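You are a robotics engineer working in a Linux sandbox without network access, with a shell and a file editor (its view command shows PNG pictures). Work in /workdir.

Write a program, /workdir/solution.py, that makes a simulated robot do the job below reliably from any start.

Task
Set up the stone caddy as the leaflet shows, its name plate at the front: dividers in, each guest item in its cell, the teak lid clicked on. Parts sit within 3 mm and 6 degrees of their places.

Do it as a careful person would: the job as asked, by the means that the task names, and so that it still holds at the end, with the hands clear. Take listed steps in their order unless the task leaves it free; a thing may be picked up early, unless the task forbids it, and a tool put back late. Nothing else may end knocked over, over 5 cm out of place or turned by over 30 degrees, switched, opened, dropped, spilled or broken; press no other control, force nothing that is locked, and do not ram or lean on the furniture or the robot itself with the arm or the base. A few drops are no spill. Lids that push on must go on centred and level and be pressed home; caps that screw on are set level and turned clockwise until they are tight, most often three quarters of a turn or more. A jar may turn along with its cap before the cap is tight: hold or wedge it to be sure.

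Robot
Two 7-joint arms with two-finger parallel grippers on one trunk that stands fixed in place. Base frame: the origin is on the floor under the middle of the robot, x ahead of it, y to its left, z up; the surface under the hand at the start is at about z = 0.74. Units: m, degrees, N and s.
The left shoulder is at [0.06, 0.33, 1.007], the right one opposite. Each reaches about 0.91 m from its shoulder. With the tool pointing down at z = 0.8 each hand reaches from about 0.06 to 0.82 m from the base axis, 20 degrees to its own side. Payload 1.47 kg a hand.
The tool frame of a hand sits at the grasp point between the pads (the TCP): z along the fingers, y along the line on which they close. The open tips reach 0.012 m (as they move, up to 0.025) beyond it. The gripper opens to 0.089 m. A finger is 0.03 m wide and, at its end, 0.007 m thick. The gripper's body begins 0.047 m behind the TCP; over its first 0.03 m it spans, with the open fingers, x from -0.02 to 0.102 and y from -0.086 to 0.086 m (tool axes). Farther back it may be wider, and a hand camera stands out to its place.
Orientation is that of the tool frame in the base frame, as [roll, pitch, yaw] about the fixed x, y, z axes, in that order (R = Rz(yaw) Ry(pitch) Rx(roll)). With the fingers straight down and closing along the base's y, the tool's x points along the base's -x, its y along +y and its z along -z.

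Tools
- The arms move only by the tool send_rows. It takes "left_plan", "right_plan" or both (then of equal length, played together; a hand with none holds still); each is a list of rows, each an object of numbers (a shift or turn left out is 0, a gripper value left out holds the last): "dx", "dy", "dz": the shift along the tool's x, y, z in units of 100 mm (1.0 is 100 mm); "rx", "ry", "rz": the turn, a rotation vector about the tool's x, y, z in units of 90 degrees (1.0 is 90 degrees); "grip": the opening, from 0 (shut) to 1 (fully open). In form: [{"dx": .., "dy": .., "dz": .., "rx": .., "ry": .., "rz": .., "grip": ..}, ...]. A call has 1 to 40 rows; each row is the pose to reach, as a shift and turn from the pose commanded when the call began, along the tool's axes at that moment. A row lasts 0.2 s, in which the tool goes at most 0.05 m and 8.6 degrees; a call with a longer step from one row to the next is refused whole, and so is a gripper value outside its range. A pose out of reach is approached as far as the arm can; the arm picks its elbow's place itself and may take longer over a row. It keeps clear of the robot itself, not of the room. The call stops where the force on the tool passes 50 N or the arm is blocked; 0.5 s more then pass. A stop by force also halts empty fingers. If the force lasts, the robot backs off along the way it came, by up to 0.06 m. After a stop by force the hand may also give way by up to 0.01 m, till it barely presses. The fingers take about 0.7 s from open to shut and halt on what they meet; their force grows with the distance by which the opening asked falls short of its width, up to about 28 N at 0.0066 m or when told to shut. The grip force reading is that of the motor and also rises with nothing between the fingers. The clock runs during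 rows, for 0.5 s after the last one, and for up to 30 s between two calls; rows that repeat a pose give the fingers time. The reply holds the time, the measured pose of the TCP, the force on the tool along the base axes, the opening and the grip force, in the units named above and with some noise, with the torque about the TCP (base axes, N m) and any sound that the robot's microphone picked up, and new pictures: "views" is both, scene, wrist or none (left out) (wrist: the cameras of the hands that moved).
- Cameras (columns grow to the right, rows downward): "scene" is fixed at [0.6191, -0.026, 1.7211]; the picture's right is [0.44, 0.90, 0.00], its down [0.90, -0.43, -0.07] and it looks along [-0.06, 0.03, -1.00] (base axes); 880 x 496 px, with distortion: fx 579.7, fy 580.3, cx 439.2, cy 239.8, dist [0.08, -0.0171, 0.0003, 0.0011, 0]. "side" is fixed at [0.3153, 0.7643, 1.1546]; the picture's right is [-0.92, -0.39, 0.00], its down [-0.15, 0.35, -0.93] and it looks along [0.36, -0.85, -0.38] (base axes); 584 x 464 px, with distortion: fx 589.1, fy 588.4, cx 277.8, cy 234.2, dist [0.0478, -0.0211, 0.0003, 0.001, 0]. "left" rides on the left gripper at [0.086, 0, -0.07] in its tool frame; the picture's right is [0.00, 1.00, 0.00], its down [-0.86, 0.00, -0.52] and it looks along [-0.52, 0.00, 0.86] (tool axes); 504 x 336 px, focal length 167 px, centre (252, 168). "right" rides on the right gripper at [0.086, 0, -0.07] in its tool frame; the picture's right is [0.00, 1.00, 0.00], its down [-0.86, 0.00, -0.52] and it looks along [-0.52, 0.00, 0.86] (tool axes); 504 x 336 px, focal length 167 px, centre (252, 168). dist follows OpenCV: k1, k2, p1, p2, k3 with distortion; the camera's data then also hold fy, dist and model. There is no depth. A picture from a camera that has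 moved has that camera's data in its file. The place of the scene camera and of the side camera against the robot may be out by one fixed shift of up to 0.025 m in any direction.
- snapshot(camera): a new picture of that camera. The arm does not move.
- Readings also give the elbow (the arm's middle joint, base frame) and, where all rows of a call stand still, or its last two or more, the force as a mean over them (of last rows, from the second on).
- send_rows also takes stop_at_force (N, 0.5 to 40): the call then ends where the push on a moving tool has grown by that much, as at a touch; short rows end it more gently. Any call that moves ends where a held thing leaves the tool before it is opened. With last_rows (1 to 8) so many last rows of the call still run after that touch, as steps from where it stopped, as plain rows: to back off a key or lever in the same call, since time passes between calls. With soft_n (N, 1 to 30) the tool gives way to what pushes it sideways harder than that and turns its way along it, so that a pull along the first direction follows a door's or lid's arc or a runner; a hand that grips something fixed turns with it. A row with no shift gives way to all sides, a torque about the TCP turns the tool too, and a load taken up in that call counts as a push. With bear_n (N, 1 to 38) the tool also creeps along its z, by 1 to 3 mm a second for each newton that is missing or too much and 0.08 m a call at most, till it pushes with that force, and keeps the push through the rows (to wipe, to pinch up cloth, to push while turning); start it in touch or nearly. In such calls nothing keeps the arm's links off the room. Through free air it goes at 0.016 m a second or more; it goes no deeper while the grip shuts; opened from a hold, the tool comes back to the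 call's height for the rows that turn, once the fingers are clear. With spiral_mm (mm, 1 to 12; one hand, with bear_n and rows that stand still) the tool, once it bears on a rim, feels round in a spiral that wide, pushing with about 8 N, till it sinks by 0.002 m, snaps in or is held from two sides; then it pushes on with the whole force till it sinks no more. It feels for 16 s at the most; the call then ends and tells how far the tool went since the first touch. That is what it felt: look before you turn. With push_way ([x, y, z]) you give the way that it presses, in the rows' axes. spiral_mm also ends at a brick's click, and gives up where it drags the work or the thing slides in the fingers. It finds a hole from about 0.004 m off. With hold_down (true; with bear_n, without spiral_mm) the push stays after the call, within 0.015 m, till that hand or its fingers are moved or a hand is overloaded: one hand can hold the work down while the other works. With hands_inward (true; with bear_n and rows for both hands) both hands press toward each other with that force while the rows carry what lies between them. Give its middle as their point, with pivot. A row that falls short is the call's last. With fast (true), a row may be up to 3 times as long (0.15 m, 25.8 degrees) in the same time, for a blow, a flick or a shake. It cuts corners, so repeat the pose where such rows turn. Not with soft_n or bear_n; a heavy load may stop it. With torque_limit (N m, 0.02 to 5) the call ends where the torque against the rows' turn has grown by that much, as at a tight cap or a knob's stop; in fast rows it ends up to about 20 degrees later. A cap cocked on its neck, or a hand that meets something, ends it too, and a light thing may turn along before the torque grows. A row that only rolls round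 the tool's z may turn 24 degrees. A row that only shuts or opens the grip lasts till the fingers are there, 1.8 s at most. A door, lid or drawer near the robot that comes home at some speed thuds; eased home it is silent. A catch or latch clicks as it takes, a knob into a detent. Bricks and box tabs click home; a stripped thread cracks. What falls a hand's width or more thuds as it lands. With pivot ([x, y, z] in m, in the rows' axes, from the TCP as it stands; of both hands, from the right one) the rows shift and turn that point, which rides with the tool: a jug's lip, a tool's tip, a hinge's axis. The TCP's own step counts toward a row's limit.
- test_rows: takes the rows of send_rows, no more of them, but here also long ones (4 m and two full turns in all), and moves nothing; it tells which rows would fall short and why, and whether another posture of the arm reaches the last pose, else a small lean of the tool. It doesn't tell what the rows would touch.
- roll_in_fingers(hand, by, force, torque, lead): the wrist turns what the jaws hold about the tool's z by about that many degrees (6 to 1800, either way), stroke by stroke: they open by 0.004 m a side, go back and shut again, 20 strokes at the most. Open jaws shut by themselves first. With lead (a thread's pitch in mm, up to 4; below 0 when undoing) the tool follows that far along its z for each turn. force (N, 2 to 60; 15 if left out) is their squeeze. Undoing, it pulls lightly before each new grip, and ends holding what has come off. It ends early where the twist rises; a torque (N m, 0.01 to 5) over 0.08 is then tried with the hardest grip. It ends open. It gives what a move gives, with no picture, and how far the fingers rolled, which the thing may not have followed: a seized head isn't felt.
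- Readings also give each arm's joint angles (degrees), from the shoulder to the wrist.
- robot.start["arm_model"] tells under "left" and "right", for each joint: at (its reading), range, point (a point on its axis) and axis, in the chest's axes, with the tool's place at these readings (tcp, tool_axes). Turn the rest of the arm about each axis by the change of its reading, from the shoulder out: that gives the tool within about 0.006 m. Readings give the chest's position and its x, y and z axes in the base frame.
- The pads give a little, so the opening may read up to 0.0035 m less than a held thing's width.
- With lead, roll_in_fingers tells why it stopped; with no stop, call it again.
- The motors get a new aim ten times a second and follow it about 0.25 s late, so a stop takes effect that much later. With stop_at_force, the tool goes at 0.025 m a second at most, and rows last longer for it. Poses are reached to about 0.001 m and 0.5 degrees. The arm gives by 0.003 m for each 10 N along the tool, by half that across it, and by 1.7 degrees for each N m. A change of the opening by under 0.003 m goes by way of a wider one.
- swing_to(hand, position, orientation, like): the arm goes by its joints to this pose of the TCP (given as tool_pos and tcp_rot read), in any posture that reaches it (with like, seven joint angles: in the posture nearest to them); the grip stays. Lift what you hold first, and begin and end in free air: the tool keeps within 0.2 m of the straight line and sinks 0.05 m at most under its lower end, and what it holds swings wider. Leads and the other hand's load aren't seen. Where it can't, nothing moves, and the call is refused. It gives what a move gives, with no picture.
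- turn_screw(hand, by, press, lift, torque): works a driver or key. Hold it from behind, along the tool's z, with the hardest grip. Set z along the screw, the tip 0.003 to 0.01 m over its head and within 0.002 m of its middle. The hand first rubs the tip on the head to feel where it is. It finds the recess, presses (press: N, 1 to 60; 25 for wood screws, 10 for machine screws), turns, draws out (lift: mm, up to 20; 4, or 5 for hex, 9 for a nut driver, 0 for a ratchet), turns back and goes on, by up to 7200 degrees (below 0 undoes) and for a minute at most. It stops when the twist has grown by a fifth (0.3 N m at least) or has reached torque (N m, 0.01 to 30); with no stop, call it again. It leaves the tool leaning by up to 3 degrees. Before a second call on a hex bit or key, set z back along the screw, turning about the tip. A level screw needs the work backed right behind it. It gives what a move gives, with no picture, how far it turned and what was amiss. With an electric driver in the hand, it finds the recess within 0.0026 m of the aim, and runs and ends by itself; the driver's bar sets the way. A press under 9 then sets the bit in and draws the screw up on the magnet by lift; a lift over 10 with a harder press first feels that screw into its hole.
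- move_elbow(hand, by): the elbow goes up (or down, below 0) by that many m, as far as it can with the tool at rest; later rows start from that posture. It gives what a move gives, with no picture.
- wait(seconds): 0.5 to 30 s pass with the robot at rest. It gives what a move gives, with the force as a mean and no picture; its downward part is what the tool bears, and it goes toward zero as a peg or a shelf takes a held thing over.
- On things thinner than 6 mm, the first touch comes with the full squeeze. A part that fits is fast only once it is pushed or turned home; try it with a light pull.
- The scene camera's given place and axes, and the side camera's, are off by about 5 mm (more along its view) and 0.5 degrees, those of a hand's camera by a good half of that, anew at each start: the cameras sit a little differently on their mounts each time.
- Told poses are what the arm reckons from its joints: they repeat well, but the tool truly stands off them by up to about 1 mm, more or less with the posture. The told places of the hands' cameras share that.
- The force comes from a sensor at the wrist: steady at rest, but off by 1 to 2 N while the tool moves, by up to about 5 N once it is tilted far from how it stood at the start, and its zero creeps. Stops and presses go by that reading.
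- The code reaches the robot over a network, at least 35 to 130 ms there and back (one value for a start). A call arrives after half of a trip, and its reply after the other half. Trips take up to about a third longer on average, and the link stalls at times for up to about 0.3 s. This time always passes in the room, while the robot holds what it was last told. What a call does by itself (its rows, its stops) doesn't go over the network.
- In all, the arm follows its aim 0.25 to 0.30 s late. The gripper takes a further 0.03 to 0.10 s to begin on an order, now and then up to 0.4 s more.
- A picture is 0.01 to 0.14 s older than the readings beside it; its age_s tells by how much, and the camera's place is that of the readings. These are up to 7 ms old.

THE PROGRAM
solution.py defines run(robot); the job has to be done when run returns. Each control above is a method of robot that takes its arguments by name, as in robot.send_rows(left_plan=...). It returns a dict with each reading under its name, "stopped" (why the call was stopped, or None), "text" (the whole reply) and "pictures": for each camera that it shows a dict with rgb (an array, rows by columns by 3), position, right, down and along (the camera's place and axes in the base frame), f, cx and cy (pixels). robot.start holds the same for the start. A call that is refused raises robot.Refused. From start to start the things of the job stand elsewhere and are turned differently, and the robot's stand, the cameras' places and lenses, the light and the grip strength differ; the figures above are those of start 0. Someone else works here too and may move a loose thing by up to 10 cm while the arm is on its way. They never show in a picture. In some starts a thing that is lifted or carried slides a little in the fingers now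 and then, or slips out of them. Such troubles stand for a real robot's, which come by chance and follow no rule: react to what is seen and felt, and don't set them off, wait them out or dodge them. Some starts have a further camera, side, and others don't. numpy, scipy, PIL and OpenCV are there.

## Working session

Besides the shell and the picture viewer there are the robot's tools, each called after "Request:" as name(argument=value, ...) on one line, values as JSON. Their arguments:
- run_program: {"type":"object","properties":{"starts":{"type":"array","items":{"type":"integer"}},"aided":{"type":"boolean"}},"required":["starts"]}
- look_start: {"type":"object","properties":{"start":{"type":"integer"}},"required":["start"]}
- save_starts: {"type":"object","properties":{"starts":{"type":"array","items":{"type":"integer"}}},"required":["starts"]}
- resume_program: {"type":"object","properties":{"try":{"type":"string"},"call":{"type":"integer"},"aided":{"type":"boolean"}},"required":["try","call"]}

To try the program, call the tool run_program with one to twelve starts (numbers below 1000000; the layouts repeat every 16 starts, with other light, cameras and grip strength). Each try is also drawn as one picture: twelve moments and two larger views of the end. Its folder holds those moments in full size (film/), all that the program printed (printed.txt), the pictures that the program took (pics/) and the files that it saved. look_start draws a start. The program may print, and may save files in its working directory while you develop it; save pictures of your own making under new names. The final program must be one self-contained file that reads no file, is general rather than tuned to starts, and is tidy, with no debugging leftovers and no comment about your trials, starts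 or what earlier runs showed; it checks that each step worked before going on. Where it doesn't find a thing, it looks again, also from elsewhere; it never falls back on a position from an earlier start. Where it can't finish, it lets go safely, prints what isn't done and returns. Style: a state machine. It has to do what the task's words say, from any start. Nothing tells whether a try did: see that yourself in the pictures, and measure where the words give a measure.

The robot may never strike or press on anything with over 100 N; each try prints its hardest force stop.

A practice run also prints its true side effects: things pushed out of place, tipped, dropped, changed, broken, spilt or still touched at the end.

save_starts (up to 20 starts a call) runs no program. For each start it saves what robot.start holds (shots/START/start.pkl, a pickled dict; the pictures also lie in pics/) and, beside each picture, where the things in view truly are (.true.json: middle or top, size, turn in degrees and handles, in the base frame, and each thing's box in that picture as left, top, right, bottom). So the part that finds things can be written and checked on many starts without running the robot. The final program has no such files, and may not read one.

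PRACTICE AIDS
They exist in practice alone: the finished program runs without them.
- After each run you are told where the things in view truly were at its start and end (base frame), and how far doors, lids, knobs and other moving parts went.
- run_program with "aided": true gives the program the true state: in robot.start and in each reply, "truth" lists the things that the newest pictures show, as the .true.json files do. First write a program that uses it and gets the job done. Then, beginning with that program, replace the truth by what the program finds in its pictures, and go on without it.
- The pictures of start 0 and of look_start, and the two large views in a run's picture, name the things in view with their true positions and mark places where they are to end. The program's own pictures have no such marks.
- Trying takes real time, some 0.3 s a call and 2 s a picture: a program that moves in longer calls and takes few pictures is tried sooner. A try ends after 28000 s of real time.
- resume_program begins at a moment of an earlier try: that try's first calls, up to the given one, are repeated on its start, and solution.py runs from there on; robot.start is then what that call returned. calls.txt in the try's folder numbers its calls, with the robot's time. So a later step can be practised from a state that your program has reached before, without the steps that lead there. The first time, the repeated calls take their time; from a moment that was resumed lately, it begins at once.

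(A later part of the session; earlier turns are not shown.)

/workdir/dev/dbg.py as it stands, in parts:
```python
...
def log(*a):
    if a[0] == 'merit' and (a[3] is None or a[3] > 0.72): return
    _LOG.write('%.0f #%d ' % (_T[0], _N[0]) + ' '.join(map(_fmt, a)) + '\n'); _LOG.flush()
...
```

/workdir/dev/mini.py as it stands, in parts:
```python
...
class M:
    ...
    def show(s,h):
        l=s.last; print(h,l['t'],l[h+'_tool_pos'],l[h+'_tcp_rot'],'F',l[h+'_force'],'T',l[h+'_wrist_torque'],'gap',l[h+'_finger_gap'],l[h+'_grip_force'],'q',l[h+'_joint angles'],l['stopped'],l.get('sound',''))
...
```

Request:
run_program(starts=[11,13,14,15], aided=true)

```text
start 11: the program ran to its end; ended at 1435 s after 624 calls; force stops 0; side effects: none; picture: runs/025_start11/film.png
truly, at the start (base frame, m): stone caddy middle [0.761, 0.19, 0.76], turned 99.0 degrees; long divider middle [0.593, 0.378, 0.766], turned -61.0 degrees; short divider middle [0.632, 0.4, 0.766], turned -61.0 degrees; short divider middle [0.671, 0.422, 0.766], turned -61.0 degrees; guest shampoo bottle middle [0.582, 0.124, 0.786], turned 174.0 degrees; guest body lotion bottle middle [0.725, 0.025, 0.786], turned -52.0 degrees; guest shower gel bottle middle [0.497, -0.178, 0.786], turned -95.0 degrees; bath salts box middle [0.597, 0.264, 0.769], turned -164.0 degrees; shower cap box middle [0.458, 0.088, 0.769], turned 39.0 degrees; cotton jar middle [0.796, 0.06, 0.766], turned -97.0 degrees; teak lid middle [0.534, -0.058, 0.747], turned -76.0 degrees; divider stand middle [0.632, 0.4, 0.748], turned -61.0 degrees
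truly, at the end (base frame, m): stone caddy middle [0.66, 0.139, 0.76], turned -91.0 degrees; long divider middle [0.661, 0.138, 0.774], turned -91.0 degrees; short divider middle [0.661, 0.161, 0.774], turned -1.0 degrees; short divider middle [0.66, 0.116, 0.774], turned -1.0 degrees; guest shampoo bottle middle [0.684, 0.183, 0.8], turned -131.0 degrees; guest body lotion bottle middle [0.682, 0.139, 0.8], turned -91.0 degrees; guest shower gel bottle middle [0.683, 0.093, 0.8], turned -123.0 degrees; bath salts box middle [0.639, 0.184, 0.783], turned 179.0 degrees; shower cap box middle [0.638, 0.094, 0.783], turned 89.0 degrees; cotton jar middle [0.64, 0.138, 0.78], turned -46.0 degrees; teak lid middle [0.64, 0.138, 0.807], turned -31.0 degrees; divider stand middle [0.632, 0.4, 0.748], turned -61.0 degrees
Setback: the caddy has been moved
Setback: the left hand was stopped: stopped in row 8 (left hand): the held thing left the tool; the commanded pose is now the measured one
Setback: injected drop of the shampoo
Setback: the left hand was stopped: stopped in row 9 (left hand): the held thing left the tool; the commanded pose is now the measured one
Setback: injected drop of the shower gel
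Setback: the left hand was stopped: stopped in row 14 (left hand): the held thing left the tool; the commanded pose is now the measured one
Setback: injected drop of the shower cap
Setback: the fingers met something beside the cotton jar
Setback: injected drop of the cotton jar
The caddy is set up.

start 13: the program ran to its end; ended at 1164 s after 593 calls; force stops 0; side effects: none; picture: runs/025_start13/film.png
truly, at the start (base frame, m): stone caddy middle [0.682, 0.035, 0.76], turned 71.0 degrees; long divider middle [0.567, 0.262, 0.766], turned -68.0 degrees; short divider middle [0.609, 0.279, 0.766], turned -68.0 degrees; short divider middle [0.651, 0.296, 0.766], turned -68.0 degrees; guest shampoo bottle middle [0.496, 0.039, 0.786], turned 170.0 degrees; guest body lotion bottle middle [0.486, -0.152, 0.786], turned -101.0 degrees; guest shower gel bottle middle [0.717, -0.233, 0.786], turned -175.0 degrees; bath salts box middle [0.493, -0.059, 0.769], turned 66.0 degrees; shower cap box middle [0.605, -0.173, 0.769], turned -88.0 degrees; cotton jar middle [0.727, -0.309, 0.766], turned -105.0 degrees; teak lid middle [0.556, -0.116, 0.747], turned 5.0 degrees; divider stand middle [0.609, 0.279, 0.748], turned -68.0 degrees
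truly, at the end (base frame, m): stone caddy middle [0.517, 0.08, 0.76], turned -90.0 degrees; long divider middle [0.517, 0.08, 0.774], turned -90.0 degrees; short divider middle [0.517, 0.102, 0.774], turned 0.0 degrees; short divider middle [0.364, 0.104, 0.76], turned -35.0 degrees; guest shampoo bottle middle [0.394, -0.015, 0.786], turned 154.0 degrees; guest body lotion bottle middle [0.486, -0.152, 0.786], turned -101.0 degrees; guest shower gel bottle middle [0.717, -0.233, 0.786], turned -175.0 degrees; bath salts box middle [0.493, -0.059, 0.769], turned 66.0 degrees; shower cap box middle [0.605, -0.173, 0.769], turned -88.0 degrees; cotton jar middle [0.727, -0.309, 0.766], turned -105.0 degrees; teak lid middle [0.556, -0.116, 0.747], turned 5.0 degrees; divider stand middle [0.609, 0.279, 0.748], turned -68.0 degrees
Setback: injected drop of the long divider
Setback: the left hand was stopped: stopped in row 15 (left hand): the held thing left the tool; the commanded pose is now the measured one
Setback: injected drop of the first short divider
Setback: the left hand was stopped: stopped in row 13 (left hand): the held thing left the tool; the commanded pose is now the measured one
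Setback: the second short divider does not go home
Setback: the second short divider does not go home
Setback: the second short divider does not go home
Setback: the second short divider does not go home
Setback: the second short divider does not go home
Setback: the second short divider does not go home
Setback: the second short divider does not go home
Setback: the second short divider does not go home
Setback: the second short divider does not go home
Not done: second short divider, shampoo, body lotion, shower gel, bath salts, shower cap, cotton jar, teak lid

start 14: the program ran to its end; ended at 1775 s after 707 calls; force stops 8, the hardest at 51 N; side effects: none; picture: runs/025_start14/film.png
truly, at the start (base frame, m): stone caddy middle [0.642, 0.043, 0.76], turned 59.0 degrees; long divider middle [0.6, 0.313, 0.766], turned -127.0 degrees; short divider middle [0.636, 0.286, 0.766], turned -127.0 degrees; short divider middle [0.672, 0.259, 0.766], turned -127.0 degrees; guest shampoo bottle middle [0.767, 0.037, 0.786], turned 105.0 degrees; guest body lotion bottle middle [0.53, -0.219, 0.786], turned 81.0 degrees; guest shower gel bottle middle [0.63, -0.28, 0.786], turned -60.0 degrees; bath salts box middle [0.649, -0.199, 0.769], turned 109.0 degrees; shower cap box middle [0.473, -0.244, 0.769], turned -170.0 degrees; cotton jar middle [0.508, 0.075, 0.766], turned 150.0 degrees; teak lid middle [0.638, -0.095, 0.747], turned -8.0 degrees; divider stand middle [0.636, 0.286, 0.748], turned -127.0 degrees
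truly, at the end (base frame, m): stone caddy middle [0.558, 0.014, 0.76], turned -89.0 degrees; long divider middle [0.558, 0.014, 0.774], turned 91.0 degrees; short divider middle [0.548, 0.02, 0.789], turned -179.0 degrees; short divider middle [0.558, -0.008, 0.774], turned -179.0 degrees; guest shampoo bottle middle [0.58, 0.059, 0.8], turned 174.0 degrees; guest body lotion bottle middle [0.562, -0.149, 0.786], turned 83.0 degrees; guest shower gel bottle middle [0.63, -0.28, 0.786], turned -60.0 degrees; bath salts box middle [0.649, -0.199, 0.769], turned 109.0 degrees; shower cap box middle [0.473, -0.244, 0.769], turned -170.0 degrees; cotton jar middle [0.424, 0.103, 0.766], turned 149.0 degrees; teak lid middle [0.638, -0.095, 0.747], turned -8.0 degrees
d drop of the first short divider
SKIPPED first short divider
Setback: the left hand was stopped: stopped in row 6 (left hand): the arm was blocked; the commanded pose is now the measured one
Setback: the shampoo does not go home
Setback: the left hand was stopped: stopped in row 6 (left hand): the arm was blocked; the commanded pose is now the measured one
Setback: the left hand was stopped: stopped in row 5 (left hand): the force on the tool passed its limit at 51 N (the readings are from after the stop); the commanded pose is now the measured one
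Setback: the left hand was stopped: stopped in row 6 (left hand): the arm was blocked; the commanded pose is now the measured one
Setback: the right hand was stopped: stopped in row 6 (right hand): the force on the tool passed its limit at 50 N (the readings are from after the stop); the commanded pose is now the measured one
Setback: the right hand was stopped: stopped in row 5 (right hand): the force on the tool passed its limit at 50 N (the readings are from after the stop); the commanded pose is now the measured one
Setback: the right hand was stopped: stopped in row 2 (right hand): the force on the tool passed its limit at 50 N (the readings are from after the stop); the commanded pose is now the measured one
Setback: the right hand was stopped: stopped in row 5 (right hand): the force on the tool passed its limit at 50 N (the readings are from after the stop); the commanded pose is now the measured one
Setback: the right hand was stopped: stopped in row 5 (right hand): the force on the tool passed its limit at 50 N (the readings are from after the stop); the commanded pose is now the measured one
Setback: the right hand was stopped: stopped in row 6 (right hand): the arm was blocked; the commanded pose is now the measured one
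Setback: the right hand was stopped: stopped in row 6 (right hand): the arm was blocked; the commanded pose is now the measured one
Setback: the right hand was stopped: stopped in row 6 (right hand): the force on the tool passed its limit at 50 N (the readings are from after the stop); the commanded pose is now the measured one
Setback: the body lotion does not go home
Setback: the right hand was stopped: stopped in row 5 (right hand): the force on the tool passed its limit at 51 N (the readings are from after the stop); the commanded pose is now the measured one
Setback: the body lotion does not go home
Not done: body lotion, shower gel, bath salts, shower cap, cotton jar, teak lid

start 15: the program ran to its end; ended at 1803 s after 763 calls; force stops 0; side effects: none; picture: runs/025_start15/film.png
truly, at the start (base frame, m): stone caddy middle [0.674, 0.043, 0.76], turned -170.0 degrees; long divider middle [0.629, 0.233, 0.766], turned -106.0 degrees; short divider middle [0.672, 0.22, 0.766], turned -106.0 degrees; short divider middle [0.715, 0.207, 0.766], turned -106.0 degrees; guest shampoo bottle middle [0.564, -0.235, 0.786], turned -76.0 degrees; guest body lotion bottle middle [0.514, -0.126, 0.786], turned 34.0 degrees; guest shower gel bottle middle [0.644, -0.351, 0.786], turned -171.0 degrees; bath salts box middle [0.43, -0.051, 0.769], turned 128.0 degrees; shower cap box middle [0.72, -0.227, 0.769], turned 164.0 degrees; cotton jar middle [0.416, -0.196, 0.766], turned 18.0 degrees; teak lid middle [0.632, -0.149, 0.747], turned -105.0 degrees
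truly, at the end (base frame, m): stone caddy middle [0.561, 0.022, 0.76], turned -90.0 degrees; long divider middle [0.561, 0.023, 0.774], turned 90.0 degrees; short divider middle [0.561, 0.045, 0.774], turned 180.0 degrees; short divider middle [0.694, 0.197, 0.756], turned -106.0 degrees; guest shampoo bottle middle [0.584, 0.067, 0.8], turned 169.0 degrees; guest body lotion bottle middle [0.583, 0.02, 0.8], turned -161.0 degrees; guest shower gel bottle middle [0.582, -0.022, 0.8], turned 128.0 degrees; bath salts box middle [0.539, 0.067, 0.783], turned -90.0 degrees; shower cap box middle [0.538, -0.023, 0.783], turned 0.0 degrees; cotton jar middle [0.539, 0.024, 0.78], turned -145.0 degrees; teak lid middle [0.539, 0.024, 0.807], turned 60.0 degrees
Setback: the left hand was stopped: stopped in row 8 (left hand): the held thing left the tool; the commanded pose is now the measured one
Setback: injected drop of the first short divider
Setback: the fingers met something beside the second short divider
Setback: the fingers met something beside the second short divider
Setback: the fingers met something beside the second short divider
Setback: the fingers met something beside the second short divider
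Setback: the fingers met something beside the second short divider
Setback: the fingers met something beside the second short divider
Setback: the fingers met something beside the second short divider
Setback: the fingers met something beside the second short divider
SKIPPED second short divider
Setback: injected drop of the shampoo
Setback: the shampoo is not where it was
Setback: injected drop of the body lotion
Setback: injected drop of the shower gel
Setback: the right hand was stopped: stopped in row 17 (right hand): the held thing left the tool; the commanded pose is now the measured one
Setback: injected drop of the shower cap
Setback: injected drop of the cotton jar
The caddy is set up.
```

```bash
cd /workdir; cat > dev/show.sh <<'EOF'
#!/bin/bash
# show.sh run from to [more grep -v patterns]
grep -v -e ' find ' -e ' merit scene' -e '> survey' -e '> choose' -e '> check' -e '> recover' /workdir/runs/$1/log.txt | awk -v a=$2 -v b=$3 '$1>=a && $1<=b' | awk '/ locate /{n++; if(n>2) next} !/ locate /{n=0} {print}' | sed 's/the commanded pose is now the measured one//; s/first short divider/S1/g; s/second short divider/S2/g; s/long divider/L/g' | cut -c1-165
EOF
chmod +x dev/show.sh; grep -h -B1 'left the tool' runs/02[145]_*/log.txt | grep -v -e EXC -e '^--' | cut -c1-110 | paste - - | awk '{$1="";$2=""; print}' | sed 's/! send_rows stopped in//; s/: the held.*//' ; dev/show.sh 025_start13 330 900 | grep -v -e 'track caddy' | head -90
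```

```text
  > set_down shampoo right 350 #145  row 16 (right hand)
  > set_down shampoo right 387 #162  row 9 (right hand)
  > insert shampoo right 489 #206  row 9 (right hand)
  > insert body lotion right 669 #280  row 10 (right hand)
  > insert shower gel right 898 #378  row 14 (right hand)
  > insert long divider left 201 #79  row 8 (left hand)
  > set_down shower cap right 1026 #443  row 8 (right hand)
  > insert cotton jar right 1171 #501  row 19 (right hand)
  > insert first short divider left 317 #124  row 8 (left hand)
  > insert body lotion left 633 #268  row 9 (left hand)
  > insert bath salts left 923 #393  row 14 (left hand)
  > insert long divider left 321 #124  row 15 (left hand)
  > insert second short divider left 536 #220  row 13 (left hand)
  > insert long divider left 124 #46  row 8 (left hand)
  > insert bath salts right 1259 #529  row 17 (right hand)
349 #135 track L [0.00 0.00 0.00] [0.00 0.00 0.00] 0 175
349 #135 locate L upright 1.00 0.97 662 [423.80 245.32 760.50] z [-0.00 -0.00 1.00]
349 #135 locate L upright 1.00 0.97 662 [423.80 245.32 760.50] z [-0.00 -0.00 1.00]
349 #135    marks 0.12
349 #135    marks 0.41
349 #135 > pick_to_insert L left
362 #138 refine L merit 0.79 share 1.00 228 climb [0.00 -2.00] moved [-0.20 -0.15] 0.09 at [423.60 245.16]
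368 #141 refine L merit 0.72 share 0.93 390 climb [0.00 0.00] moved [-0.06 0.04] 0.01 at [423.54 245.20]
374 #145 grip L 4.80 26.80 slant 0.00 lean 0.00 play 12.00
375 #146 > insert L left
384 #149   true-hold [0.13 0.47 -0.42] tilt 0
384 #149 hold L [0.12 -0.04 -1.00] [0.06 0.61 -0.05] 38 43
396 #154 lower L at [0.42 -0.58 -0.28] [0.10 -0.10 0.08]
400 #158 track L [0.63 0.17 -0.32] [0.30 -1.00 -0.03] 124 132
407 #161 > pick_to_insert S1 left
416 #164 refine S1 merit 0.81 share 1.00 141 climb [-3.00 0.00] moved [-0.89 -0.36] -0.24 at [608.59 278.55]
422 #167 refine S1 merit 0.62 share 0.89 279 climb [0.00 0.00] moved [0.51 0.20] 0.51 at [609.10 278.75]
427 #171 grip S1 4.80 26.40 slant 0.00 lean 0.00 play 12.00
428 #172 > insert S1 left
432 #173   ! send_rows None {'heard': 'thud'}
432 #173 INJECTED drop S1 row 10 of 20 from goal [51.83 98.32 40.00]
433 #174   EXC Setback('injected drop of the S1')
440 #178   TRUE missing S1 [([0.56, 0.205, 0.76], -32.0, 0), ([0.651, 0.296, 0.766], -68.0, 0)]
440 #178 > examine S1 left
463 #185 track S1 [-0.00 0.19 -0.11] [-0.60 -0.09 0.04] 3 193
463 #185 locate S1 upright 1.00 0.91 572 [559.86 204.95 760.71] z [-0.00 -0.00 1.00]
463 #185 locate S1 upright 1.00 0.91 572 [559.86 204.95 760.71] z [-0.00 -0.00 1.00]
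463 #185    marks 0.13
463 #185    marks 0.40
463 #185 > pick_to_insert S1 left
472 #187 refine S1 merit 0.86 share 0.99 176 climb [0.00 0.00] moved [-0.29 -0.11] 0.01 at [559.57 204.84]
478 #190 refine S1 merit 0.76 share 0.96 314 climb [0.00 0.00] moved [-0.16 -0.13] -0.10 at [559.41 204.71]
483 #194 grip S1 4.80 26.40 slant 0.00 lean 0.00 play 12.00
485 #195 > insert S1 left
490 #197   true-hold [0.54 0.05 0.35] tilt 0
490 #197 hold S1 [-0.04 -0.03 -0.10] [0.03 0.10 -0.02] 36 42
501 #201 lower S1 at [-0.03 0.37 -0.39] [0.00 -0.20 0.10]
506 #205 track S1 [0.04 -0.31 -0.12] [0.93 -0.02 0.13] 46 52
512 #208 > pick_to_insert S2 left
520 #211 refine S2 merit 0.82 share 0.99 140 climb [0.00 -4.00] moved [0.94 -4.61] -0.15 at [650.54 295.41]
526 #214 refine S2 merit 0.72 share 0.91 213 climb [0.00 0.00] moved [0.26 0.10] 0.15 at [650.79 295.51]
532 #218 grip S2 4.80 26.30 slant 0.00 lean 0.00 play 12.00
533 #219 > insert S2 left
536 #220   ! send_rows stopped in row 13 (left hand): the held thing left the tool;  {'heard': 'thud'}
536 #220   EXC Setback('the left hand was stopped: stopped in row 13 (left hand): the held thing left the tool; ')
543 #224   TRUE missing S2 [([0.52, 0.103, 0.774], 1.0, 0), ([0.622, 0.284, 0.759], -62.0, 90)]
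543 #224 > examine S2 left
566 #231 track S2 [0.00 0.00 0.00] [0.00 0.00 0.00] 0 47
566 #231 locate S2 astray 1.00 0.78 518 [622.31 283.68 760.12] z [-0.88 -0.48 -0.01]
566 #231 locate S2 astray 1.00 0.78 518 [622.31 283.68 760.12] z [-0.88 -0.48 -0.01]
566 #231    marks 0.45
566 #231    marks 0.42
566 #231 > pick_to_shift S2 left
575 #234 refine S2 merit 0.96 share 0.92 176 climb [0.00 0.00] moved [-0.19 0.26] 0.17 at [604.54 274.43]
581 #237 refine S2 merit 0.79 share 0.95 326 climb [0.00 0.00] moved [0.10 0.19] -0.01 at [604.64 274.62]
586 #241 grip S2 39.90 21.90 slant 90.00 lean 0.31 play 12.00
588 #242 > hand_over S2 left
604 #249 taker 5.10 [0.96 -0.57 0.25]
608 #251 > set_down S2 right
634 #261   TRUE S2 [-1.00 1.00 0.00] tilt 180
634 #261 > calibrate S2 right
658 #270 caddy True [-0.35 -0.03] 1247 1341 -0.08 [-3.75 1.84 -3.40] [0.28 -0.08 0.04]
658 #270 > pick_to_insert S2 right
666 #273 refine S2 merit 0.82 share 0.98 176 climb [-1.00 0.00] moved [-1.20 1.17] -0.05 at [648.80 -58.83]
674 #277 refine S2 merit 0.79 share 0.97 248 climb [0.00 0.00] moved [0.32 -0.00] -0.03 at [649.12 -58.83]
679 #281 grip S2 4.80 26.40 slant 0.00 lean 0.00 play 12.00
681 #282 > insert S2 right
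689 #285   true-hold [-0.90 -0.15 0.24] tilt 180
689 #285 hold S2 [0.10 -0.02 -1.84] [0.00 0.74 0.01] 41 42
695 #288 lower S2 at [0.54 0.32 -38.74] [-0.10 -0.10 -0.01]
696 #289    push [0.34 0.11 -37.94] [-0.13 -0.03 0.02] [-0.03 -0.03 0.01]
699 #290 lower S2 at [0.44 -0.09 -24.74] [-0.10 -0.10 -0.01]
700 #291    push [0.34 0.01 -23.94] [-0.11 0.09 -0.13] [0.01 -0.01 -0.00]
701 #292 lower S2 at [0.84 0.22 -20.14] [-0.10 0.00 -0.01]
702 #293    push [0.84 0.22 -20.14] [-0.19 0.34 -2.28] [-0.03 0.04 0.01]
705 #295 lower S2 at [-0.16 0.01 -20.14] [-0.10 0.00 -0.01]
706 #296    push [-0.06 -0.09 -20.14] [-0.27 0.45 -2.28] [0.03 0.02 0.01]
709 #298 lower S2 at [0.34 -0.19 -20.04] [-0.10 0.00 -0.01]
710 #299    push [0.44 -0.19 -20.04] [-0.38 0.62 -2.34] [0.02 0.03 0.00]
712 #301 lower S2 at [-0.27 0.61 -20.34] [-0.10 0.00 -0.01]
714 #302    push [-0.17 0.51 -20.24] [-0.37 0.57 -2.06] [0.03 0.05 0.01]
716 #304 lower S2 at [-0.37 0.41 -20.44] [-0.10 0.00 -0.01]
718 #305    push [-0.26 0.31 -20.24] [-0.02 0.42 -2.07] [0.04 0.06 0.02]
720 #307 lower S2 at [-0.07 0.61 -20.24] [-0.10 0.00 -0.01]
721 #308    push [-0.07 0.51 -20.14] [-0.27 0.28 -2.27] [-0.00 0.02 0.01]
724 #310   EXC Setback('the S2 does not go home')
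725 #311 > insert S2 right
728 #313   true-hold [-1.00 0.24 0.74] tilt 180
728 #313 hold S2 [0.08 -0.03 -2.09] [0.01 0.75 -0.00] 41 42
734 #315 lower S2 at [0.19 -0.14 -20.34] [-0.10 0.00 -0.06]
```

```bash
cd /workdir; dev/show.sh 025_start14 300 1000 | grep -v -e 'track caddy' -e marks -e ' track ' | head -60; echo =====; dev/show.sh 025_start15 290 620 | grep -v -e 'track caddy' -e ' track ' -e ' lower ' -e ' push '| head -70
```

```text
305 #111 taker 5.10 [0.17 -0.30 0.49]
309 #113 > set_down L right
337 #123 > pick_to_insert L left
349 #126 refine L merit 0.86 share 1.00 228 climb [1.00 1.00] moved [0.80 0.19] 0.11 at [379.89 -43.29]
355 #129 refine L merit 0.42 share 0.93 390 climb [0.00 0.00] moved [-0.47 -0.19] -0.15 at [379.42 -43.48]
360 #133 grip L 4.70 26.60 slant 0.00 lean 0.00 play 12.00
362 #134 > insert L left
367 #136   true-hold [0.71 0.46 1.14] tilt 0
367 #136 hold L [-0.19 0.11 -0.50] [-0.08 0.03 0.10] 80 81
371 #138 lower L at [0.19 0.25 -25.14] [0.10 0.10 0.14]
372 #139    push [0.39 0.15 -24.34] [-0.16 0.38 -0.06] [-0.02 0.02 -0.01]
377 #140 lower L at [0.29 0.45 -0.74] [0.10 0.10 0.14]
389 #147 > pick_to_insert S1 left
397 #150 refine S1 merit 0.85 share 1.00 141 climb [-4.00 0.00] moved [-2.41 0.11] 0.29 at [635.51 287.46]
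403 #153 refine S1 merit 0.83 share 0.98 213 climb [0.00 0.00] moved [0.28 -0.08] -0.01 at [635.78 287.38]
410 #157 grip S1 4.70 26.20 slant 0.00 lean 0.00 play 12.00
412 #158 > insert S1 left
416 #159 INJECTED drop S1 row 14 of 19 from goal [-0.00 0.00 40.00]
417 #160   EXC Setback('injected drop of the S1')
424 #164   TRUE missing S1 [([0.569, 0.054, 0.812], -168.0, 42), ([0.672, 0.259, 0.766], -127.0, 0)]
424 #164 > examine S1 left
424 #164 spot 0.80 [587.00 51.00] [536.80 35.70 885.10]
446 #171 locate S1 astray 1.00 0.95 440 [569.92 54.56 813.63] z [0.65 -0.13 0.75]
446 #171 locate S1 astray 1.00 0.95 440 [569.93 54.56 813.63] z [0.65 -0.13 0.75]
446 #171 > drag S1 left
476 #179   TRUE S1 [-0.92 0.44 -1.63] tilt 41
476 #179 > examine S1 left
500 #187 locate S1 astray 1.00 0.94 512 [569.81 55.17 813.50] z [0.64 -0.11 0.76]
500 #187 locate S1 astray 1.00 0.94 513 [569.81 55.17 813.50] z [0.64 -0.11 0.76]
500 #187 > drag S1 left
528 #194   TRUE S1 [-0.81 -0.17 -0.50] tilt 41
528 #194 > examine S1 left
551 #201 locate S1 astray 1.00 0.92 540 [569.57 55.34 813.84] z [0.65 -0.09 0.76]
551 #201 locate S1 astray 1.00 0.92 540 [569.57 55.34 813.85] z [0.65 -0.09 0.76]
551 #201 > drag S1 left
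578 #208   TRUE S1 [-0.57 -0.34 -0.84] tilt 41
578 #208 > examine S1 left
600 #215 locate S1 astray 1.00 0.95 440 [569.64 55.38 813.46] z [0.64 -0.10 0.76]
600 #215 locate S1 astray 1.00 0.95 440 [569.64 55.38 813.46] z [0.64 -0.10 0.76]
600 #215 > drag S1 left
628 #223   TRUE S1 [-0.64 -0.38 -0.46] tilt 41
628 #223 > examine S1 left
652 #231 locate S1 astray 1.00 0.96 484 [569.60 55.31 813.50] z [0.64 -0.10 0.76]
652 #231 locate S1 astray 1.00 0.96 483 [569.60 55.30 813.51] z [0.64 -0.10 0.76]
652 #231 > drag S1 left
680 #238   TRUE S1 [-0.60 -0.31 -0.50] tilt 40
680 #238 > examine S1 left
703 #245 locate S1 astray 1.00 0.93 540 [569.72 55.56 813.34] z [0.65 -0.08 0.76]
703 #245 locate S1 astray 1.00 0.93 540 [569.72 55.56 813.34] z [0.65 -0.08 0.76]
703 #245 > drag S1 left
732 #252   TRUE S1 [-0.72 -0.56 -0.34] tilt 40
732 #252 > examine S1 left
754 #259 locate S1 astray 1.00 0.97 486 [569.60 55.82 813.36] z [0.64 -0.07 0.76]
754 #259 locate S1 astray 1.00 0.97 486 [569.60 55.82 813.37] z [0.64 -0.07 0.76]
754 #259 > drag S1 left
784 #267   TRUE S1 [-0.60 -0.82 -0.37] tilt 40
784 #267 > examine S1 left
808 #275 locate S1 astray 1.00 0.92 527 [569.73 55.56 813.44] z [0.64 -0.08 0.76]
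808 #275 locate S1 astray 1.00 0.91 527 [569.72 55.56 813.44] z [0.64 -0.07 0.76]
808 #275 > drag S1 left
=====
293 #115 locate S2 astray 1.00 0.82 474 [693.95 197.58 757.14] z [-0.89 0.27 -0.38]
293 #115 locate S2 astray 1.00 0.82 474 [693.95 197.57 757.14] z [-0.89 0.27 -0.38]
293 #115    marks 0.36
293 #115    marks 0.41
293 #115 > pick_to_insert S1 left
302 #117 refine S1 merit 0.85 share 1.00 141 climb [-1.00 -1.00] moved [-0.09 -0.29] -0.08 at [671.00 220.11]
308 #120 refine S1 merit 0.79 share 0.98 279 climb [0.00 0.00] moved [0.49 -0.11] -0.16 at [671.49 220.00]
313 #124 grip S1 4.90 26.80 slant 0.00 lean 0.00 play 12.00
314 #125 > insert S1 left
321 #128   true-hold [0.39 0.60 0.71] tilt 0
321 #128 hold S1 [0.29 0.00 -0.35] [-0.01 0.82 0.00] 77 80
347 #141   TRUE S2 [0.05 -0.58 -1.14] tilt 113
347 #141 > pick_to_shift S2 left
357 #144 refine S2 merit 0.92 share 0.98 170 climb [0.00 0.00] moved [-0.78 -0.08] -0.08 at [710.90 192.16]
363 #147 refine S2 merit 0.90 share 0.94 320 climb [0.00 0.00] moved [0.68 0.39] 0.04 at [711.57 192.55]
367 #150   EXC Setback('the fingers met something beside the S2')
374 #154   TRUE S2 [0.18 -0.92 -0.82] tilt 113
374 #154 > examine S2 left
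396 #161 locate S2 astray 1.00 0.87 512 [693.98 197.81 756.98] z [-0.89 0.27 -0.38]
396 #161 locate S2 astray 1.00 0.87 512 [693.98 197.81 757.01] z [-0.89 0.27 -0.37]
396 #161    marks 0.37
396 #161    marks 0.32
396 #161 > pick_to_shift S2 left
408 #164 refine S2 merit 0.91 share 0.98 176 climb [0.00 0.00] moved [-0.54 -0.13] -0.07 at [675.70 203.06]
414 #167 refine S2 merit 0.91 share 0.91 326 climb [0.00 0.00] moved [0.50 0.31] -0.28 at [676.19 203.37]
418 #170   EXC Setback('the fingers met something beside the S2')
425 #174   TRUE S2 [0.10 -0.83 -0.94] tilt 113
425 #174 > examine S2 left
449 #182 locate S2 astray 1.00 0.87 470 [693.46 197.90 756.38] z [-0.89 0.27 -0.37]
449 #182 locate S2 astray 1.00 0.87 470 [693.46 197.91 756.36] z [-0.89 0.27 -0.37]
449 #182    marks 0.39
449 #182    marks 0.33
449 #182 > pick_to_shift S2 left
459 #184 refine S2 merit 0.92 share 0.66 198 climb [0.00 0.00] moved [1.17 2.08] -2.89 at [676.85 205.32]
465 #187 refine S2 merit 0.96 share 0.96 304 climb [0.00 0.00] moved [-1.19 -2.23] 2.76 at [675.65 203.09]
468 #190   EXC Setback('the fingers met something beside the S2')
476 #194   TRUE S2 [0.61 -0.71 -0.48] tilt 113
476 #194 > examine S2 left
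499 #202 locate S2 astray 1.00 0.82 524 [693.63 197.89 756.81] z [0.89 -0.27 0.37]
499 #202 locate S2 astray 1.00 0.81 524 [693.64 197.89 756.81] z [0.89 -0.27 0.37]
499 #202    marks 0.33
499 #202    marks 0.35
499 #202 > pick_to_shift S2 left
509 #204 refine S2 merit 0.91 share 0.93 176 climb [0.00 0.00] moved [-0.82 -0.20] -0.20 at [675.05 203.01]
515 #207 refine S2 merit 0.91 share 0.92 326 climb [0.00 0.00] moved [0.78 0.43] -0.22 at [675.83 203.44]
519 #210   EXC Setback('the fingers met something beside the S2')
527 #214   TRUE S2 [0.46 -0.92 -1.26] tilt 113
527 #214 > examine S2 left
549 #221 locate S2 astray 1.00 0.87 524 [693.94 197.90 757.29] z [0.89 -0.27 0.37]
549 #221 locate S2 astray 1.00 0.87 524 [693.94 197.89 757.27] z [0.89 -0.27 0.38]
549 #221    marks 0.32
549 #221    marks 0.35
549 #221 > pick_to_shift S2 left
560 #224 refine S2 merit 0.92 share 0.96 154 climb [0.00 0.00] moved [0.60 0.57] -0.07 at [676.81 203.87]
566 #227 refine S2 merit 0.94 share 0.92 304 climb [0.00 0.00] moved [-0.55 -0.26] -0.41 at [676.25 203.61]
569 #230   EXC Setback('the fingers met something beside the S2')
577 #234   TRUE S2 [0.11 -0.99 -1.17] tilt 113
577 #234 > examine S2 left
600 #242 locate S2 astray 1.00 0.86 470 [693.43 197.74 756.84] z [-0.89 0.27 -0.37]
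600 #242 locate S2 astray 1.00 0.86 470 [693.43 197.75 756.84] z [-0.89 0.27 -0.37]
600 #242    marks 0.38
600 #242    marks 0.33
600 #242 > pick_to_shift S2 left
608 #244 refine S2 merit 0.89 share 0.96 176 climb [0.00 0.00] moved [-0.35 -0.27] -0.06 at [675.32 202.84]
614 #247 refine S2 merit 0.95 share 0.94 325 climb [0.00 0.00] moved [0.80 0.58] -0.32 at [676.13 203.42]
617 #250   EXC Setback('the fingers met something beside the S2')
```

```bash
cd /workdir; ls; ls runs | tail -20; wc -l src/*; cat dev/build.sh; cat dev/drop.py; cat dev/dbg.py
```

```text
dev
pics
runs
shots
solution.py
src
start0
019_start0
020_start0
021_start1
021_start2
021_start3
021_start4
021_start5
021_start6
021_start7
021_start8
022_start7
023_start7
024_start10
024_start11
024_start12
024_start9
025_start11
025_start13
025_start14
025_start15
    23 src/a_head.py
   206 src/b_geometry.py
    62 src/b_gripper.py
   191 src/c_parts.py
   238 src/d_vision.py
   189 src/e_search.py
   281 src/f_world.py
   133 src/g_arms.py
   267 src/h_planning.py
   460 src/i_job.py
  2050 total
#!/bin/bash
# usage: build.sh [extra dev files]
cd /workdir && cat src/[a-y]_*.py "$@" > solution.py && python -c "compile(open('solution.py').read(),'s','exec')"

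# ---- injected drops ----
_RNG = np.random.default_rng(int.from_bytes(os.urandom(4), 'big'))
_PLAN = {}
_DROP = [None]
_travel0 = Job.travel
def _travel(self, hand, goal, opening=None):
    if hand.held and self.errand == self.insert and hand.held.name not in _PLAN:
        _PLAN[hand.held.name] = 1
        if _RNG.random() < 0.4:
            for other in self.hands:
                if other is not hand: self.withdraw(other)
            route = plan_route(self.world, hand, goal, opening)
            way = [step for a, b in zip([hand.aim] + route, route) for step in between(a, b, 0.04)]
            dist = np.r_[0, np.cumsum([length((b - a)[:3, 3]) + 0.003 for a, b in zip(way, way[1:])])]
            k = int(np.searchsorted(dist, _RNG.random() ** 0.7 * dist[-1]))
            way += way[-1:] * 3
            first = max(k + 3 - 20, 0)
            if first and not hand.send(way[:first]): raise Setback('stopped before the injected drop: %s' % hand.reply['stopped'])
            _DROP[0] = k - first, hand.gap
            hand.send(way[first:k + 3])
            log('INJECTED drop', hand.held.name, 'row', k, 'of', len(way) - 3, 'from goal', (way[k] - goal)[:3, 3] * 1000)
            self.robot.wait(seconds=1.0)
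            raise Setback('injected drop of the ' + hand.held.name)
    _travel0(self, hand, goal, opening)
Job.travel = _travel
def _inject(robot, k):
    if _DROP[0]:
        (row, gap), _DROP[0] = _DROP[0], None
        for r in (k.get('left_plan') or k.get('right_plan'))[row:]: r['grip'] = (gap + 0.012) / FULL_GAP
    return robot.send_rows(**k)
Job.MOST_ATTEMPTS = 14
_give0 = Job.give_up
def _give(self):
    part = self.part
    if part is None or self.hand.held or part.placed: return _give0(self)
    print('SKIPPED', part.name); log('SKIPPED', part.name)
    part.pose, part.placed, part.fell_near = self.world.place_of(part), True, None
    self.part = None; self.world.missing = lambda view: []
    return self.survey
Job.give_up = _give


# ---- development hooks ----
import pickle, time, os, traceback
_LOG = open('log.txt', 'w')
_T = [0.0]
def _fmt(a):
    if isinstance(a, (float, np.floating)): return '%.2f' % a
    if isinstance(a, np.ndarray): return '[' + ' '.join('%.2f' % x for x in a.ravel()) + ']'
    return str(a)
def log(*a):
    if a[0] == 'merit' and (a[3] is None or a[3] > 0.72): return
    _LOG.write('%.0f #%d ' % (_T[0], _N[0]) + ' '.join(map(_fmt, a)) + '\n'); _LOG.flush()
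_N = [0]
_fit0 = fit
_F = [0]
def fit(sightings, hiders=(), reaches=(4, 3, 2, 1.5), camera_spread=None):
    v0 = sightings[0][0]
    _fit0(sightings, hiders, reaches, camera_spread)
    if v0.tool is not None and len(sightings) != 3:
        m = [(v, e, *find_edges(v, e.shape, e.frame(v) @ e.pose, e.colours, list(hiders), 1.5)[:4]) for v, es in sightings for e in es]
        _F[0] += 1
        os.makedirs('fits', exist_ok=True)
        ims = []
        for view, _ in sightings[:4]:
            k = 2
            im = cv2.resize(view.rgb[:, :, ::-1].astype(np.uint8), None, fx=k, fy=k, interpolation=cv2.INTER_CUBIC)
            for v, e, pts, pix, nrm, _ in m:
                if v is not view: continue
                pose = e.frame(v) @ e.pose
                for q in v.project(apply(pose, e.shape.edges(apply(inverse(pose), v.pose[:3, 3]))[0])):
                    cv2.circle(im, tuple(np.int32(np.round((q + .5) * k - .5))), 0, (0, 0, 255), -1)
                if len(pts):
                    miss = ((v.project(apply(pose, pts)) - pix) * nrm).sum(1)
                    for q, d in zip(pix, miss):
                        cv2.circle(im, tuple(np.int32(np.round((q + .5) * k - .5))), 1, (0, 255, 0) if abs(d) < .8 else (0, 255, 255), -1)
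            ims.append(im[60:600, 204:804])
        cv2.imwrite('fits/%03d_%d.jpg' % (_N[0], _F[0]), np.hstack(ims))
_view0 = View.__init__
def _view(self, camera, picture, *a, **k):
    _view0(self, camera, picture, *a, **k); self.picture = picture
    os.makedirs('views', exist_ok=True)
    w = _JOB[0].world if _JOB else None
    state = w and dict(fixes={c: f.copy() for c, f in w.fixes.items()}, things={t.name: (t.pose, t.rest, getattr(t, 'placed', False)) for t in [w.leaflet, w.caddy] + w.parts}, held={h.name: (h.held and h.held.name, h.hold) for h in _JOB[0].hands})
    if _TR[0] and w:
        for h in _JOB[0].hands:
            if h.held and h.name == camera:
                mid = apply(h.pose @ h.hold, h.held.shape.middle)
                ts = [t for t in _TR[0] if h.held.name.replace('first ', '').replace('second ', '') in t['name']]
                if ts:
                    t = min(ts, key=lambda t: length(mid - t['centre']))
                    log('  true-hold', (np.array(t['centre']) - mid) @ h.pose[:3, :3] * 1000, 'tilt', t['tilt'])
    if _TR[0] and w and camera == 'scene':
        for th in w.known(w.leaflet):
            nm = th.name.replace('first ', '').replace('second ', '')
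            ts = [t for t in _TR[0] if nm in t['name']]
            if ts:
                t = min(ts, key=lambda t: length(th.middle - t['centre']))
                if length(th.middle - t['centre']) > 0.006 or t['tilt'] > 2: log('  TRUE', th.name, (np.array(t['centre']) - th.middle) * 1000, 'tilt', t['tilt'])
        for th in w.parts:
            if th.pose is None: log('  TRUE missing', th.name, [(t['centre'], t['yaw'], t['tilt']) for t in _TR[0] if th.name.replace('first ', '').replace('second ', '') in t['name']]) if w.front_known else None
    pickle.dump(dict(camera=camera, picture=picture, tool=self.tool, gap=self.gap, state=state, truth=_TR[0]), open('views/%03d.pkl' % _N[0], 'wb'))
View.__init__ = _view
_JOB, _TR = [], [None]
def _inject(robot, k): return robot.send_rows(**k)
class _Spy:
    def __init__(s, r): s.r = r; s.start = r.start; s.Refused = r.Refused
    def __getattr__(s, n):
        def call(**k):
            _N[0] += 1
            r = _inject(s.r, k) if n == 'send_rows' else getattr(s.r, n)(**k)
            _T[0] = r.get('t', _T[0]); _TR[0] = r.get('truth')
            snd = {k: v for k, v in r.items() if not k.startswith(('left_', 'right_', 'chest')) and k not in ('t', 'text', 'pictures', 'truth', 'stopped') and 'allow a turn' not in k and 'stopped in' not in k and k != 'taken'}
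            if r.get('stopped') and 'as much as was asked' not in r['stopped'] or snd: log('  !', n, r.get('stopped'), snd)
            return r
        return call
def _traced(name):
    f = getattr(Job, name)
    def g(self, *a):
        t = time.process_time()
        log('>', name, self.part and self.part.name, self.hand and self.hand.name)
        if name in ('choose',): pickle.dump((self.world.fixes, self.world.room, {t.name: (t.pose, t.rest, getattr(t, 'placed', False)) for t in [self.world.leaflet, self.world.caddy] + self.world.parts}, [h.calibrated for h in self.hands], self.caddy_set), open('views/state%03d.pkl' % _N[0], 'wb'))
        try: return f(self, *a)
        except Exception as e:
            log('  EXC', repr(e)); raise
    setattr(Job, name, g)
for _n, _f in list(vars(Job).items()):
    if callable(_f) and _f.__code__.co_argcount == 1 and _n not in ('run', 'snapped', 'next_step', 'other_views', 'tick_off'): _traced(_n)
def run(robot):
    job = Job(_Spy(robot)); _JOB.append(job); t = time.process_time()
    if os.path.exists('/workdir/dev/resume.pkl'):
        fixes, job.world.room, things, cal, job.caddy_set = pickle.load(open('/workdir/dev/resume.pkl', 'rb'))
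        job.world.fixes.update(fixes); job.world.front_known = True
        for th in [job.world.leaflet, job.world.caddy] + job.world.parts: th.pose, th.rest, th.placed = things[th.name]
        for h, c in zip(job.hands, cal): h.calibrated = c
    try: job.run()
    except Exception: log(traceback.format_exc()); raise
    log('cpu', time.process_time() - t)
```

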